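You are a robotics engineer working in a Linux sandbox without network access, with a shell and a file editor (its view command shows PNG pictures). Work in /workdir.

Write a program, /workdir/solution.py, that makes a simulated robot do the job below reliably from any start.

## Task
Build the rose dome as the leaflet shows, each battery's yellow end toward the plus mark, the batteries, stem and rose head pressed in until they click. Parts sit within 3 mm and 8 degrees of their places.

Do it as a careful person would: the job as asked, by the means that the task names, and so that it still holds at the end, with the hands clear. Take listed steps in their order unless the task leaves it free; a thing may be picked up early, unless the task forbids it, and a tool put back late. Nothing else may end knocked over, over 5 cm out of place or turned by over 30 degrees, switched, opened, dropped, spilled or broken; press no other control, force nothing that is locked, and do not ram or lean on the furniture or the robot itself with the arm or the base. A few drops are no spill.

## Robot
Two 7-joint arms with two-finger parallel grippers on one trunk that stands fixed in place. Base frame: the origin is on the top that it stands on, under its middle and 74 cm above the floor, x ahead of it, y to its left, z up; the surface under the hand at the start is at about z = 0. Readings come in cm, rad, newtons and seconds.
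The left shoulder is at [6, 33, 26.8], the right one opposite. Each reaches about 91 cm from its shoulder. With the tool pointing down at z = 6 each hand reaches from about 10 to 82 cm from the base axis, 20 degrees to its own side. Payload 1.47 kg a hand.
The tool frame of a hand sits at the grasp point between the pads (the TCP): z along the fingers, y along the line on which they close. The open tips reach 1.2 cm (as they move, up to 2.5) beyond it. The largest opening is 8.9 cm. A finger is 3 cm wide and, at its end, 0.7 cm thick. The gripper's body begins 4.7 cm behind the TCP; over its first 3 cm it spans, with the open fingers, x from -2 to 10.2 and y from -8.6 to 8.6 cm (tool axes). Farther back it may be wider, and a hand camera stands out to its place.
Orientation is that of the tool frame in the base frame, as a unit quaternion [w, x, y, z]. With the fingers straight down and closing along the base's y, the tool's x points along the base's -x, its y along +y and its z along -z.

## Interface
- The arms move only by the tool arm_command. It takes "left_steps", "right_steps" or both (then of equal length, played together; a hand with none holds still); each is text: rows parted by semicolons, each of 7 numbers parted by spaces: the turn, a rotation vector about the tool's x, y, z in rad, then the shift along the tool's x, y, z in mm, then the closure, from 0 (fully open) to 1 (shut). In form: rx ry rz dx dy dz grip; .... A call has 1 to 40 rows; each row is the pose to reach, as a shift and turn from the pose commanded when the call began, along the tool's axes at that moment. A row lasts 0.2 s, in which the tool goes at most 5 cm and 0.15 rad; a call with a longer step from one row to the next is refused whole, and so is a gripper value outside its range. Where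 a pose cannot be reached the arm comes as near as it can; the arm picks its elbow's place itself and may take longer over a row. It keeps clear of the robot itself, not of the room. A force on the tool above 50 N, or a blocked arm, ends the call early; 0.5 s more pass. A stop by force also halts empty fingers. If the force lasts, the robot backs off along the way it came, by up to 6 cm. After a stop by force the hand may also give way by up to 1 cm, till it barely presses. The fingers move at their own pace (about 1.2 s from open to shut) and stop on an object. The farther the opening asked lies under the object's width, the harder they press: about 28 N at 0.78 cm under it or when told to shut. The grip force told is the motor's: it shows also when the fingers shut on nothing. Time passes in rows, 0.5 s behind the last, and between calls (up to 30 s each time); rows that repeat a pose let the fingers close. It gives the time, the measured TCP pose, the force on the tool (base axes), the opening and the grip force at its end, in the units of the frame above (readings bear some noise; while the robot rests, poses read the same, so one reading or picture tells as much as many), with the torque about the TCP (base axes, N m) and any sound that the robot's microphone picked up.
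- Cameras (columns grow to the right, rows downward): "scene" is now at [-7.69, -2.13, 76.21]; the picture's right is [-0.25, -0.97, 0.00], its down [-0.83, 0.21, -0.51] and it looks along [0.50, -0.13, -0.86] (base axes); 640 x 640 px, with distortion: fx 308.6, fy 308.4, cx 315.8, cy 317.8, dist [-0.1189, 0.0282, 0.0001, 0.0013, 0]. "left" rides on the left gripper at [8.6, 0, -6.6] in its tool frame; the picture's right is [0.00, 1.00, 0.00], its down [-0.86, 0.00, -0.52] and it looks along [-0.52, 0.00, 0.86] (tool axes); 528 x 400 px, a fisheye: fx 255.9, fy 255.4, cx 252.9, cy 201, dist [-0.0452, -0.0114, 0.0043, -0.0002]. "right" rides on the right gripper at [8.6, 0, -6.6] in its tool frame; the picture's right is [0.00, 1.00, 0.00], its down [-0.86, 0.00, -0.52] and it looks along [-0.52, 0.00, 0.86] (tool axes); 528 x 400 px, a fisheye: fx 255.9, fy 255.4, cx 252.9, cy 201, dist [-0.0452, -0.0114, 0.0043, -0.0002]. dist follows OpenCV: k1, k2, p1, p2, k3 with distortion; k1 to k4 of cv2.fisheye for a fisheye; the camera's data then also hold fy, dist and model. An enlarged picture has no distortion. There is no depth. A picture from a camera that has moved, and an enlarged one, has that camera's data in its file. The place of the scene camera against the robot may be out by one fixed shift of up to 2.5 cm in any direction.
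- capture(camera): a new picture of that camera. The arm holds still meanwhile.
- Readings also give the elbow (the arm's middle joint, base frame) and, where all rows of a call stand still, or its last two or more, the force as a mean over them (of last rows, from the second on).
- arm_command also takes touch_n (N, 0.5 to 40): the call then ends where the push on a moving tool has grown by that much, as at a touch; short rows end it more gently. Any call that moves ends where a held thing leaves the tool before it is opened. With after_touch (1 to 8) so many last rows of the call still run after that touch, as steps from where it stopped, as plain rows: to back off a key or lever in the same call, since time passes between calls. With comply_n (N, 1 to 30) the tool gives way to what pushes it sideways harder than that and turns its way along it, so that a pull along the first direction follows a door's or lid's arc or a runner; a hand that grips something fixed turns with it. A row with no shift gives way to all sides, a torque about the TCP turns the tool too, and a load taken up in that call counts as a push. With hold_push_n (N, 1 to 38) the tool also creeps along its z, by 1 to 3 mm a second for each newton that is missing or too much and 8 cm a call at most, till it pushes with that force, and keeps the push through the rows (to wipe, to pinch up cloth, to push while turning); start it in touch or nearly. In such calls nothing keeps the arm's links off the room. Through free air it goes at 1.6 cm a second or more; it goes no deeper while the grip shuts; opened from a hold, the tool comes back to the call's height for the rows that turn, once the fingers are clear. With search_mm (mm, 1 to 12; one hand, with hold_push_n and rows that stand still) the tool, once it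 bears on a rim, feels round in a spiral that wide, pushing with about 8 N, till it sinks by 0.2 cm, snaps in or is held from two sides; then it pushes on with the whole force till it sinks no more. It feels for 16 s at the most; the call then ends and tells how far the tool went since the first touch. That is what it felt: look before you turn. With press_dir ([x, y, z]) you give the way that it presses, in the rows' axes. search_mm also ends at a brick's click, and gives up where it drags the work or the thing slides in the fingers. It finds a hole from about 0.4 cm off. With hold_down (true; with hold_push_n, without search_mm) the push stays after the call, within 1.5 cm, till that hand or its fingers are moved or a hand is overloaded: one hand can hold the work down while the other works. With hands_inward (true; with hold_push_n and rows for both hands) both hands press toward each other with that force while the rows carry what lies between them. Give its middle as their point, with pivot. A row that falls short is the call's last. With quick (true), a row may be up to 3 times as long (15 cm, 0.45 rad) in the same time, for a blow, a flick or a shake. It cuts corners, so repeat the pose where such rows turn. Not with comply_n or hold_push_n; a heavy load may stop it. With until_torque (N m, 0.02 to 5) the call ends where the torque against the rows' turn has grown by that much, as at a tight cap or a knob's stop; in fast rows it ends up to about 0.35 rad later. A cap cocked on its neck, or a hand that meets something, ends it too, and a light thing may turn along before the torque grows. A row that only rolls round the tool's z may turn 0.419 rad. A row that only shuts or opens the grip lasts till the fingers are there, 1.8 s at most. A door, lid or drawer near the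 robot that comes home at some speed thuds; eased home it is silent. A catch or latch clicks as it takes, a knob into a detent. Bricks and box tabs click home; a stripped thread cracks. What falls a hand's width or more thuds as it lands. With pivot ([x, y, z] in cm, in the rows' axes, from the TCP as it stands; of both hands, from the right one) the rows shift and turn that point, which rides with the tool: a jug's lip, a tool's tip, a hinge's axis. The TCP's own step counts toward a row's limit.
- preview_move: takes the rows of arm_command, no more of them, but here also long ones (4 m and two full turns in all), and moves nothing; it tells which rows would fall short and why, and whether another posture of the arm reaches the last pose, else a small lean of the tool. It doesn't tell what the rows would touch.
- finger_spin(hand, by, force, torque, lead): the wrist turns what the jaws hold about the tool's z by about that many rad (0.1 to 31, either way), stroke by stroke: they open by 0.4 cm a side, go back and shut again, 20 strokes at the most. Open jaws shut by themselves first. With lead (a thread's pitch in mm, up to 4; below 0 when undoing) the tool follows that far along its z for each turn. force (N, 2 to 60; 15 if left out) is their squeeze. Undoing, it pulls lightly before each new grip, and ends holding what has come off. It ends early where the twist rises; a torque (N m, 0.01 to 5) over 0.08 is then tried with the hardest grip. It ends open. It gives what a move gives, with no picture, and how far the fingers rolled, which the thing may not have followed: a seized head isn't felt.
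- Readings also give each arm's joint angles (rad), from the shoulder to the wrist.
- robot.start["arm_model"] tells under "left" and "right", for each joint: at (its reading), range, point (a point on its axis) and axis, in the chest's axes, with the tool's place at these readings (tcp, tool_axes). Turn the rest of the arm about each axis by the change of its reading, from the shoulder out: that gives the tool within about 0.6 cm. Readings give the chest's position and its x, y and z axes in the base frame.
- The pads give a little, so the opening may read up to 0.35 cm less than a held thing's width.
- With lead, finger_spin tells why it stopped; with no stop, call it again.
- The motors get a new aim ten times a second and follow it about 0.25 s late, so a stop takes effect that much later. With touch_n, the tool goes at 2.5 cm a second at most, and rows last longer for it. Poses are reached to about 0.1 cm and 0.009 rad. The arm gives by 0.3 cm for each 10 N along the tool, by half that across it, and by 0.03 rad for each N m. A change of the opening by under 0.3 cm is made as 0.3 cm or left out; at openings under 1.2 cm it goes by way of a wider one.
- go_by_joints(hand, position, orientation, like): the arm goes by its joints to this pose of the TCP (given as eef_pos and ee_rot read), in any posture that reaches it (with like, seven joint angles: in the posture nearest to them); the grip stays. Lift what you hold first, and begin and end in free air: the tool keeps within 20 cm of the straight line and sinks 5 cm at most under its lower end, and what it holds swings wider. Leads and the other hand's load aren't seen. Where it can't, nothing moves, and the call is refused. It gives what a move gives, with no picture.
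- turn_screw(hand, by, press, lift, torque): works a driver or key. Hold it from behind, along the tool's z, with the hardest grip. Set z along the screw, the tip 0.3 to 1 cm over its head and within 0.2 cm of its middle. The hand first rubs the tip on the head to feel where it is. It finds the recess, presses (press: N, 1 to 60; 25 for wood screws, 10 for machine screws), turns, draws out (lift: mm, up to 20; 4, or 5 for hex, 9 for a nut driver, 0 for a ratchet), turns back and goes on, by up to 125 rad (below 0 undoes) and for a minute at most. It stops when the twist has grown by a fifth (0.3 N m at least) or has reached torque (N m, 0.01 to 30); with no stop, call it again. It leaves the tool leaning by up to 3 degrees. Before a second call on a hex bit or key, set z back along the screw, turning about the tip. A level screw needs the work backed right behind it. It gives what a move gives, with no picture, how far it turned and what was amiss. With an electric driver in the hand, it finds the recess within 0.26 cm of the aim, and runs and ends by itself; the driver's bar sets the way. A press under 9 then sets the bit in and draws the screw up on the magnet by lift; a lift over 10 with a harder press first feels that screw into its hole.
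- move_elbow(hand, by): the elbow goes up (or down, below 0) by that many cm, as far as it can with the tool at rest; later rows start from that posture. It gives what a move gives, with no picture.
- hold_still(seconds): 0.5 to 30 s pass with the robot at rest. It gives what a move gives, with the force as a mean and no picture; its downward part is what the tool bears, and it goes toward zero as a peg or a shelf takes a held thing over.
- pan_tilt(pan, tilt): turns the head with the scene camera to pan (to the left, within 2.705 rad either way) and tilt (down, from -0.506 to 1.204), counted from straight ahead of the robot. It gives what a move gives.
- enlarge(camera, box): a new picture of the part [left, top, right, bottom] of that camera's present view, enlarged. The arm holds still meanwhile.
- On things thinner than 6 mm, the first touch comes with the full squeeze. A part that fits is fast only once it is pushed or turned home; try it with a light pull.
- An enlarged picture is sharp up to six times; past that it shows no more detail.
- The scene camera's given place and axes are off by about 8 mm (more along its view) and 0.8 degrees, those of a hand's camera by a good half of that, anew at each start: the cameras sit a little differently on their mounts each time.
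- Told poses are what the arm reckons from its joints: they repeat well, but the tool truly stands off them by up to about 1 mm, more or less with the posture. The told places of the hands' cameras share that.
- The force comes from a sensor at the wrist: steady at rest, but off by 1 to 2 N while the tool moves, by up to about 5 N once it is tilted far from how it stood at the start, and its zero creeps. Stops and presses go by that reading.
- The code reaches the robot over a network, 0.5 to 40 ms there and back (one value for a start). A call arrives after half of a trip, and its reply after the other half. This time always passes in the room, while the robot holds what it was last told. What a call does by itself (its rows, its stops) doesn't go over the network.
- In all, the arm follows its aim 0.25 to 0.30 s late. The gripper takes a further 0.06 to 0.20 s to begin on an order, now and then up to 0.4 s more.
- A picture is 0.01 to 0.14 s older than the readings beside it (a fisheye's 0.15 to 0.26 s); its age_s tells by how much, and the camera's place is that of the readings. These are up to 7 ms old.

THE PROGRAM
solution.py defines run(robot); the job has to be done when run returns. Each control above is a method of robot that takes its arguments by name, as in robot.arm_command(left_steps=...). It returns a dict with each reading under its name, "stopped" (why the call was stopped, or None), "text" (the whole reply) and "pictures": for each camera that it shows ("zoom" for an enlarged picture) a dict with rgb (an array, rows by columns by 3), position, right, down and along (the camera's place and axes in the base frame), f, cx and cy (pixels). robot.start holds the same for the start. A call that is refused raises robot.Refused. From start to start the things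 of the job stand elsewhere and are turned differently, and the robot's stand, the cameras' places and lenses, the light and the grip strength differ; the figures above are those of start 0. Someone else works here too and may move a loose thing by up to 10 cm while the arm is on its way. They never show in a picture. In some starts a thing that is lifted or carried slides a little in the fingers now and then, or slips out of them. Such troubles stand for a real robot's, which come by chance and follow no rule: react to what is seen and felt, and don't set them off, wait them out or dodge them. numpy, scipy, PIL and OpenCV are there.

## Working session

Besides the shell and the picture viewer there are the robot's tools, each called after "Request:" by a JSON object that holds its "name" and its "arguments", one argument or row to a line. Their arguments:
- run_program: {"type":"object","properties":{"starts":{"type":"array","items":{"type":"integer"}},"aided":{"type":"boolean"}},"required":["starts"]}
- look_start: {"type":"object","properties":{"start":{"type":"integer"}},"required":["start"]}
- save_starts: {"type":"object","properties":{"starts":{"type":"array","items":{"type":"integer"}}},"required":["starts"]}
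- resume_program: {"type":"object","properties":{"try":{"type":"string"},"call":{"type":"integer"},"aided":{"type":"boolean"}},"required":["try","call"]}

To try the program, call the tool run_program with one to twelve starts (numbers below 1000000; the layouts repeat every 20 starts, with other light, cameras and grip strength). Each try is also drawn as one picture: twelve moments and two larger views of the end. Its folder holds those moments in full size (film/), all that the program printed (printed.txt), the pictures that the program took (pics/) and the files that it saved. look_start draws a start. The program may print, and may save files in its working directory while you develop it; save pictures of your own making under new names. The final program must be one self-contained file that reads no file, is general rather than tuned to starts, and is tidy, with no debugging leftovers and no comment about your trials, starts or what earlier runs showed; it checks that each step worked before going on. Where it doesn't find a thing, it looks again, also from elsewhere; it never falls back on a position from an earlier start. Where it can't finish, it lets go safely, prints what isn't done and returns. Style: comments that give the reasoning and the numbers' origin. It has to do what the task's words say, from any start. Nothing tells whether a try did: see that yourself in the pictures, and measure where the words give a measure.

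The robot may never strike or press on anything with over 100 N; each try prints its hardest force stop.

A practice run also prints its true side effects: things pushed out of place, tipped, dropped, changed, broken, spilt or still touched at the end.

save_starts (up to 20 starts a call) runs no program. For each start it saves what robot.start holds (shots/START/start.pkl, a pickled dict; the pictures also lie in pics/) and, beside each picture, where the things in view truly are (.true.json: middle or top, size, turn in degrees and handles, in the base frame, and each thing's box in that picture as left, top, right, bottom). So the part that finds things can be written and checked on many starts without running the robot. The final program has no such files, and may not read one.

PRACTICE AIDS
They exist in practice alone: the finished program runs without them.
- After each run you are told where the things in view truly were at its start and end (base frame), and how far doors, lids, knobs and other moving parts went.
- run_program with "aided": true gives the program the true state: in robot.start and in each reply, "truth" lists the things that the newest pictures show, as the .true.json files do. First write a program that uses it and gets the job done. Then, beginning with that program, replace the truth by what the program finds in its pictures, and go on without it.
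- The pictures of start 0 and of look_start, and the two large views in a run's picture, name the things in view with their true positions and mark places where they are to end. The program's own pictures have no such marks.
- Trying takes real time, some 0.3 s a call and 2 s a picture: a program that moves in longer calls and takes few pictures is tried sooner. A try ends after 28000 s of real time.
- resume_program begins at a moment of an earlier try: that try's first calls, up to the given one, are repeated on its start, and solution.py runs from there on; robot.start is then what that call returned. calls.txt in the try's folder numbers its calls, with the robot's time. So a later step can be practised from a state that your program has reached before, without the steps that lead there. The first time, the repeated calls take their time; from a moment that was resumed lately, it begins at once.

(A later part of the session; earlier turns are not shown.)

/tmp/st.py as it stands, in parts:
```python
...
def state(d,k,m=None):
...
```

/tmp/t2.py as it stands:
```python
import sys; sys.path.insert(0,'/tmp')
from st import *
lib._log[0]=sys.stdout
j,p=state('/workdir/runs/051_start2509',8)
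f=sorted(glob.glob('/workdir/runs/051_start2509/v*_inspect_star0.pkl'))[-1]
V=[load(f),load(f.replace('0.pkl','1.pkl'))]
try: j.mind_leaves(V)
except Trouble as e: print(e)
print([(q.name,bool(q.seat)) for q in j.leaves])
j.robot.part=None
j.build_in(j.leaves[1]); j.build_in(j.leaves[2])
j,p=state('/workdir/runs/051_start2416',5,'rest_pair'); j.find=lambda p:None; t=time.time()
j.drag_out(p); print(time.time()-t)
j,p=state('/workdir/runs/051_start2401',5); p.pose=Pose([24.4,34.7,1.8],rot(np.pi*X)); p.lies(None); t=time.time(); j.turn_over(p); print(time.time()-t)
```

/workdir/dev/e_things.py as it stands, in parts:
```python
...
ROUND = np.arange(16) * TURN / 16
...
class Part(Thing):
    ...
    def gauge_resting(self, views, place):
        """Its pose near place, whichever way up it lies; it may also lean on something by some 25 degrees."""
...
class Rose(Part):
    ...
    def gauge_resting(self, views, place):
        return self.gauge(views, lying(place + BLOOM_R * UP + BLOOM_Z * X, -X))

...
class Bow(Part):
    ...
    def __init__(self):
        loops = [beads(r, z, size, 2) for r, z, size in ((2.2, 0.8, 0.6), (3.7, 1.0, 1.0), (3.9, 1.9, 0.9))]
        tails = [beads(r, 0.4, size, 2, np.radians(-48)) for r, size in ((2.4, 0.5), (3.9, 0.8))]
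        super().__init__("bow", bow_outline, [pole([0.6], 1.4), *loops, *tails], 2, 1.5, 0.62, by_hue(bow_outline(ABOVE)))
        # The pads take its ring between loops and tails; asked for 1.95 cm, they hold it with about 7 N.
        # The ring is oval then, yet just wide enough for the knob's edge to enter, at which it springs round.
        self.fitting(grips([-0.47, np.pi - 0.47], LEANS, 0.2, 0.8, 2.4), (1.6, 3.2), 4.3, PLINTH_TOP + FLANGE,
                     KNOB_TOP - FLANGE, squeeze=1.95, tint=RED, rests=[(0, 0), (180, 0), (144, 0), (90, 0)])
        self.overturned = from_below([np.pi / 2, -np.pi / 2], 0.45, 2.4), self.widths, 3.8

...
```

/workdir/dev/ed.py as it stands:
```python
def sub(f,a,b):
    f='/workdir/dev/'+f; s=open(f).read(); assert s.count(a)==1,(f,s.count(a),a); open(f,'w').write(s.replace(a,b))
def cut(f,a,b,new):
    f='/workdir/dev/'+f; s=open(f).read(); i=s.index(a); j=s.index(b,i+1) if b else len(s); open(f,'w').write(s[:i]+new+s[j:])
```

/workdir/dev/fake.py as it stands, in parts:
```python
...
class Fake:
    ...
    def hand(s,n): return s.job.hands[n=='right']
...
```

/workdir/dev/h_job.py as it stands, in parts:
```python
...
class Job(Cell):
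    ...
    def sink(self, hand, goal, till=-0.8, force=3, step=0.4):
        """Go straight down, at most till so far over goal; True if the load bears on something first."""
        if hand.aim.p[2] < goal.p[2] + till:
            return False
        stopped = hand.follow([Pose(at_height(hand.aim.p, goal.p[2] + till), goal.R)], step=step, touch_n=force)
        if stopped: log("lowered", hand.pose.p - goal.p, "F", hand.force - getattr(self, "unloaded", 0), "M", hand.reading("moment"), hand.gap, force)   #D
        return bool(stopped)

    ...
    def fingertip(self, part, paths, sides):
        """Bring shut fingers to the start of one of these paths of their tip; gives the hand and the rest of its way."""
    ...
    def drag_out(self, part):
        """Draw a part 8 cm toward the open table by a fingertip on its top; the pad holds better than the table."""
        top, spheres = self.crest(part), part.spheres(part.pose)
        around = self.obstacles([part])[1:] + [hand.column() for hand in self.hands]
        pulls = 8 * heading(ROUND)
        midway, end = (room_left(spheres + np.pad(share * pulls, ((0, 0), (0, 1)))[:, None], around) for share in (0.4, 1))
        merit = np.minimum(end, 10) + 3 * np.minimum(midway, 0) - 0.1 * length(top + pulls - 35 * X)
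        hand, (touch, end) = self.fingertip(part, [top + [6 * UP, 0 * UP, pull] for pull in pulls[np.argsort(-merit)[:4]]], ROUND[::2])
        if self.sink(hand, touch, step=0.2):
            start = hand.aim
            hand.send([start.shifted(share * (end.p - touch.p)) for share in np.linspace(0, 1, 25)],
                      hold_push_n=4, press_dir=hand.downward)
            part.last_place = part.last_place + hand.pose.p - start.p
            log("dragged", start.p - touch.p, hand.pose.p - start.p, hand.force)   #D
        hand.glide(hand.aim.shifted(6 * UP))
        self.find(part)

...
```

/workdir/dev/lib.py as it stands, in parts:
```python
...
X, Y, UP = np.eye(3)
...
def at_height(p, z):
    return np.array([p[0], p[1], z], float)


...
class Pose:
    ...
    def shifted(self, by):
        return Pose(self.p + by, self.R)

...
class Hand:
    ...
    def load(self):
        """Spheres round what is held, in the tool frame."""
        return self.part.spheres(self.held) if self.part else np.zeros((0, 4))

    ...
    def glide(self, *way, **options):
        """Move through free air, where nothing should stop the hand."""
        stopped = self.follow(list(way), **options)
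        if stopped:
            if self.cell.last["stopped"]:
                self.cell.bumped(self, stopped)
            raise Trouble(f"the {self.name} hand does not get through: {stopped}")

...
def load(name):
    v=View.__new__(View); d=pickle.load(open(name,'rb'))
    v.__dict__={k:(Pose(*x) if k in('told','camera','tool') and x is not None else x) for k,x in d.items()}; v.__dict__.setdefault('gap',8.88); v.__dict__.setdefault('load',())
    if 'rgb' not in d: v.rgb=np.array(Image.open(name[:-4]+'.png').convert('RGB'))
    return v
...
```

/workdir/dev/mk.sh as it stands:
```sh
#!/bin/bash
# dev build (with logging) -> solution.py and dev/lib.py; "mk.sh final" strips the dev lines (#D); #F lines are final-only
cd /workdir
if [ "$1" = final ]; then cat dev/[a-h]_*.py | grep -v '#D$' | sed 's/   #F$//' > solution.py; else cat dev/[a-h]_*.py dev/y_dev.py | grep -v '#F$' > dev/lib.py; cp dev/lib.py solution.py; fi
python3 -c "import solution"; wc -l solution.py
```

View /tmp/m.png

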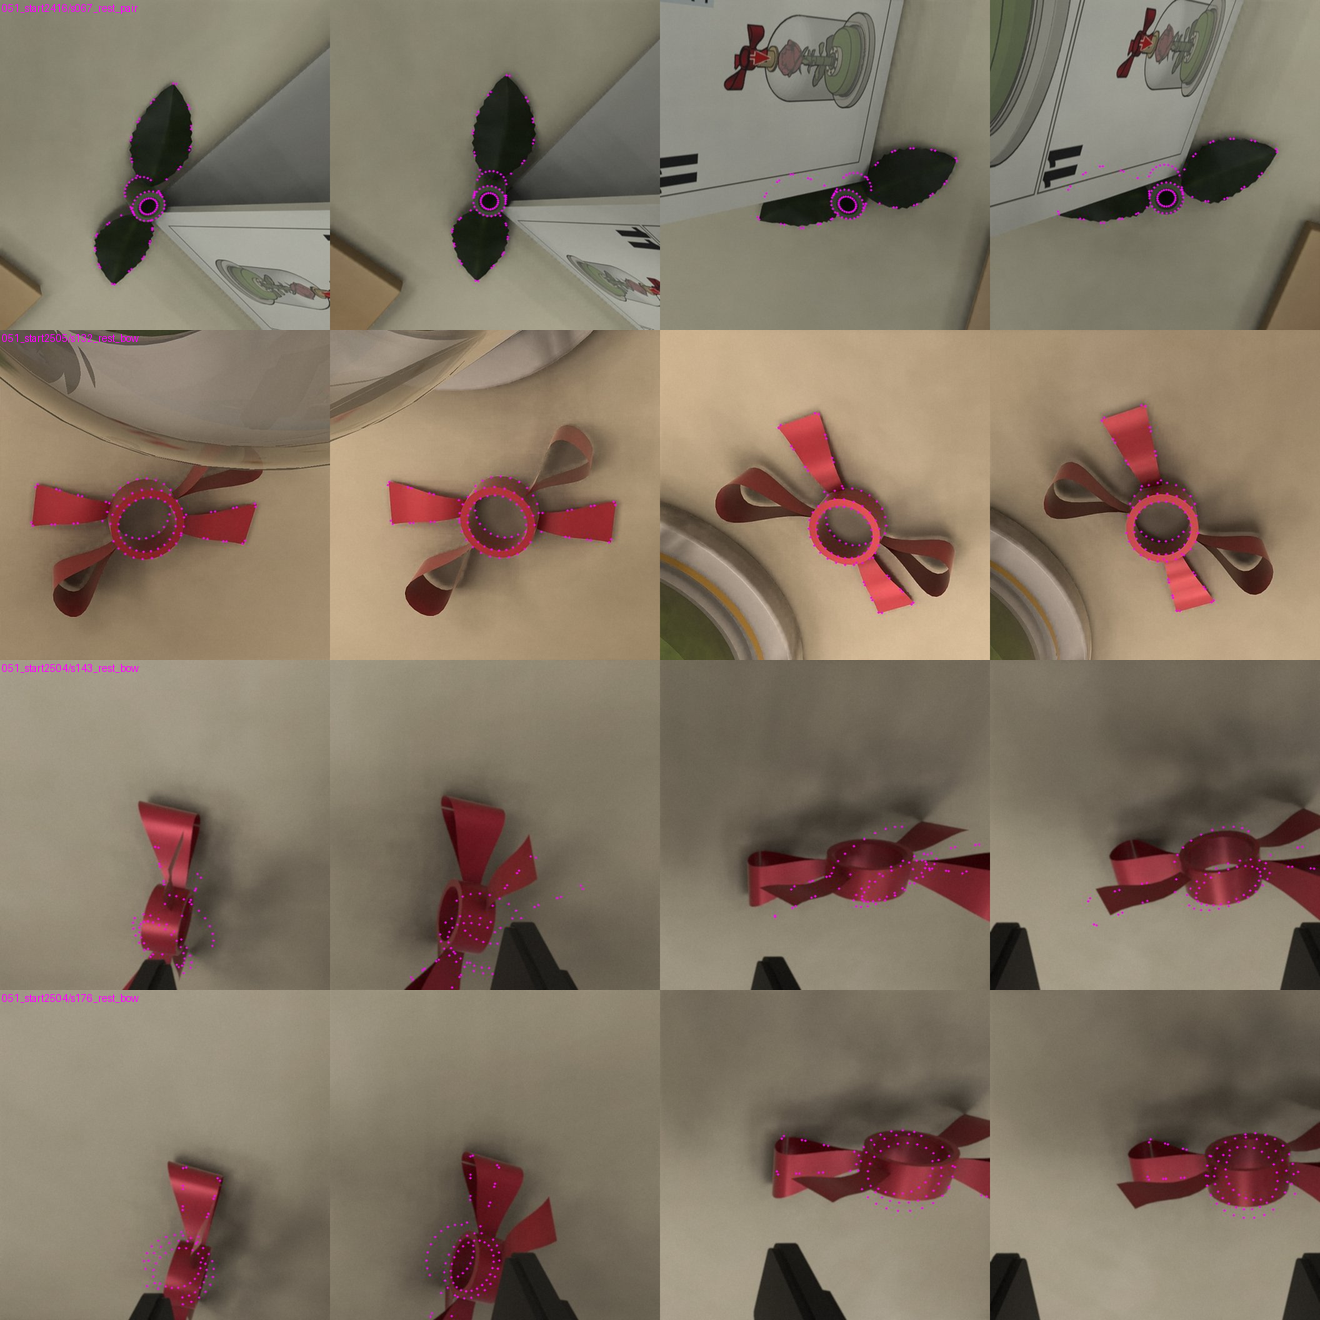

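```bash
cd /workdir && python3 - <<'EOF'
import sys; sys.path.insert(0,'dev')
from ed import *
sub('e_things.py','(144, 0), (90, 0)])','(144, 0), (90, 155)])')
sub('h_job.py','''        hand, (touch, end) = self.fingertip(part, [top + [6 * UP, 0 * UP, pull] for pull in pulls[np.argsort(-merit)[:4]]], ROUND[::2])
''','''        # Set down a little toward the open side, the tip keeps off what the part lies against.
        paths = [top + [6 * UP + pull / 4, pull / 18, pull] for pull in pulls[np.argsort(-merit)[:4]]]
        hand, (touch, end) = self.fingertip(part, paths, ROUND[::2])
''')
sub('h_job.py','''        if self.sink(hand, touch, step=0.2):
''','''        hand.glide(touch.shifted(UP))
        if self.sink(hand, touch, step=0.2):
''')
EOF
sh dev/mk.sh; cat >> /tmp/t2.py <<'EOF'
j,p=state('/workdir/runs/051_start2505',10,'take_bow'); j.find=lambda p:None; j.robot.part=p
j.drag_out(p); print(p.last_place,j.base.place)
for f in sorted(glob.glob('/workdir/runs/051_start2504/m*_rest_bow.pkl'))[-3:]:
    V=[load(x) for x in sorted(glob.glob(f.replace('/m','/v')[:-4]+'?.pkl'))]; pl=at_height(pickle.load(open(f,'rb'))[0][0],0)
    pose,s=p.gauge_resting(V,pl); print(pose.p,np.degrees(pose.tilt),s)
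EOF
python3 /tmp/t2.py 2>&1 | tail -n +29 | cut -c1-170
```

```text
2700 solution.py
  File "/tmp/t2.py", line 13, in <module>
    j.drag_out(p); print(time.time()-t)
    ~~~~~~~~~~^^^
  File "/workdir/dev/lib.py", line 2529, in drag_out
    hand, (touch, end) = self.fingertip(part, paths, ROUND[::2])
                         ~~~~~~~~~~~~~~^^^^^^^^^^^^^^^^^^^^^^^^^
  File "/workdir/dev/lib.py", line 2508, in fingertip
    raise Trouble("no hand has room to put a finger to it")
lib.Trouble: no hand has room to put a finger to it
```

```bash
cd /workdir; ls; cat /tmp/t2.py; cat /tmp/st.py; wc -l dev/*.py; cat dev/mk.sh
```

```text
dev
dev_bak_032
dev_bak_036
dev_bak_042
dev_bak_047
dev_bak_048
dev_bak_049
dev_bak_050
pics
runs
shots
solution.py
start0
sv
import sys; sys.path.insert(0,'/tmp')
from st import *
lib._log[0]=sys.stdout
j,p=state('/workdir/runs/051_start2509',8)
f=sorted(glob.glob('/workdir/runs/051_start2509/v*_inspect_star0.pkl'))[-1]
V=[load(f),load(f.replace('0.pkl','1.pkl'))]
try: j.mind_leaves(V)
except Trouble as e: print(e)
print([(q.name,bool(q.seat)) for q in j.leaves])
j.robot.part=None
j.build_in(j.leaves[1]); j.build_in(j.leaves[2])
j,p=state('/workdir/runs/051_start2416',5,'rest_pair'); j.find=lambda p:None; t=time.time()
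j.drag_out(p); print(time.time()-t)
j,p=state('/workdir/runs/051_start2401',5); p.pose=Pose([24.4,34.7,1.8],rot(np.pi*X)); p.lies(None); t=time.time(); j.turn_over(p); print(time.time()-t)
j,p=state('/workdir/runs/051_start2505',10,'take_bow'); j.find=lambda p:None; j.robot.part=p
j.drag_out(p); print(p.last_place,j.base.place)
for f in sorted(glob.glob('/workdir/runs/051_start2504/m*_rest_bow.pkl'))[-3:]:
    V=[load(x) for x in sorted(glob.glob(f.replace('/m','/v')[:-4]+'?.pkl'))]; pl=at_height(pickle.load(open(f,'rb'))[0][0],0)
    pose,s=p.gauge_resting(V,pl); print(pose.p,np.degrees(pose.tilt),s)
import sys,glob; sys.path.insert(0,'/workdir/dev')
from fake import *
stub()
def state(d,k,m=None):
    n=int(d.split('start')[-1])%20; r=Fake(n); j=Job(r); r.job=j; r.part=None; j.blind=False; j.calibrated=True
    c=pickle.load(open(f'{d}/cp{k}.pkl','rb')); P=lambda x:x and Pose(*x)
    for t,(a,b,e) in zip(j.things,c['things']): t.pose,t.seat,t.last_place=P(a),P(b),e
    for h in j.hands: h.follow([Pose(at_height(h.aim.p,38),h.aim.R)])
    p=j.parts[k]
    if m:
        f=sorted(glob.glob(f'{d}/m*_{m}.pkl'))[-1]; p.pose=Pose(*pickle.load(open(f,'rb'))[0]); p.lies(None)
    return j,p
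if __name__=='__main__':
  lib._log[0]=open('/tmp/l.txt','w')
  for s,k,m in ((2002,4,'rest_stem'),(2007,4,'rest_stem'),(2216,4,'rest_stem'),(2003,4,'rest_stem'),(2003,4,'take_stem'),(2111,5,'rest_pair')):
    j,p=state(f'/workdir/runs/049_start{s}',k,m)
    room=j.finger_room(p); takes=[approach(p.pose*g)[::2] for g,_ in p.grips]
    fingers = np.vstack([finger_spheres(gap) for gap in np.linspace(np.mean(p.widths), p.wide, 3)])
    low=np.array([((p.pose*g)(fingers[:,:3])[:,2]-fingers[:,3]).min()-j.floor(p.place) for g,_ in p.grips])
    ok=np.flatnonzero(room>-.15)
    print(s,p.pose.p,np.degrees(p.pose.tilt).round(),'floor',j.floor(p.place),'best lows',np.sort(low)[::-1][:6],'ok',ok,room[ok])
    for h in j.hands:
        c=j.reach(h,takes,p.wide,j.touched(p)); ends=j.ways_in(p); puts=[[q*g for q in w] for g,_ in p.grips for w in ends]
        e=j.reach(h,puts,np.mean(p.widths),j.built()).reshape(len(takes),-1).min(1); print('  ',h.name,c[ok],e[ok],np.isfinite(e).sum())
   128 dev/a_geom.py
   442 dev/b_arm.py
   309 dev/c_cam.py
    30 dev/cal0.py
   196 dev/d_parts.py
    23 dev/dims.py
    17 dev/dims2.py
   503 dev/e_things.py
     4 dev/ed.py
   149 dev/f_table.py
    66 dev/fake.py
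   270 dev/g_cell.py
   578 dev/h_job.py
    15 dev/held_test.py
    48 dev/leaf0.py
  2700 dev/lib.py
    63 dev/lib0.py
    12 dev/mont.py
    12 dev/mosaic.py
     4 dev/resume.py
    38 dev/rose0.py
    36 dev/scan0.py
    22 dev/scan1.py
    12 dev/stats.py
    26 dev/sum.py
   944 dev/survey_prog.py
     7 dev/truth.py
   175 dev/x_exp.py
  1392 dev/xlib.py
   128 dev/y_dev.py
  8349 total
#!/bin/bash
# dev build (with logging) -> solution.py and dev/lib.py; "mk.sh final" strips the dev lines (#D); #F lines are final-only
cd /workdir
if [ "$1" = final ]; then cat dev/[a-h]_*.py | grep -v '#D$' | sed 's/   #F$//' > solution.py; else cat dev/[a-h]_*.py dev/y_dev.py | grep -v '#F$' > dev/lib.py; cp dev/lib.py solution.py; fi
python3 -c "import solution"; wc -l solution.py
```

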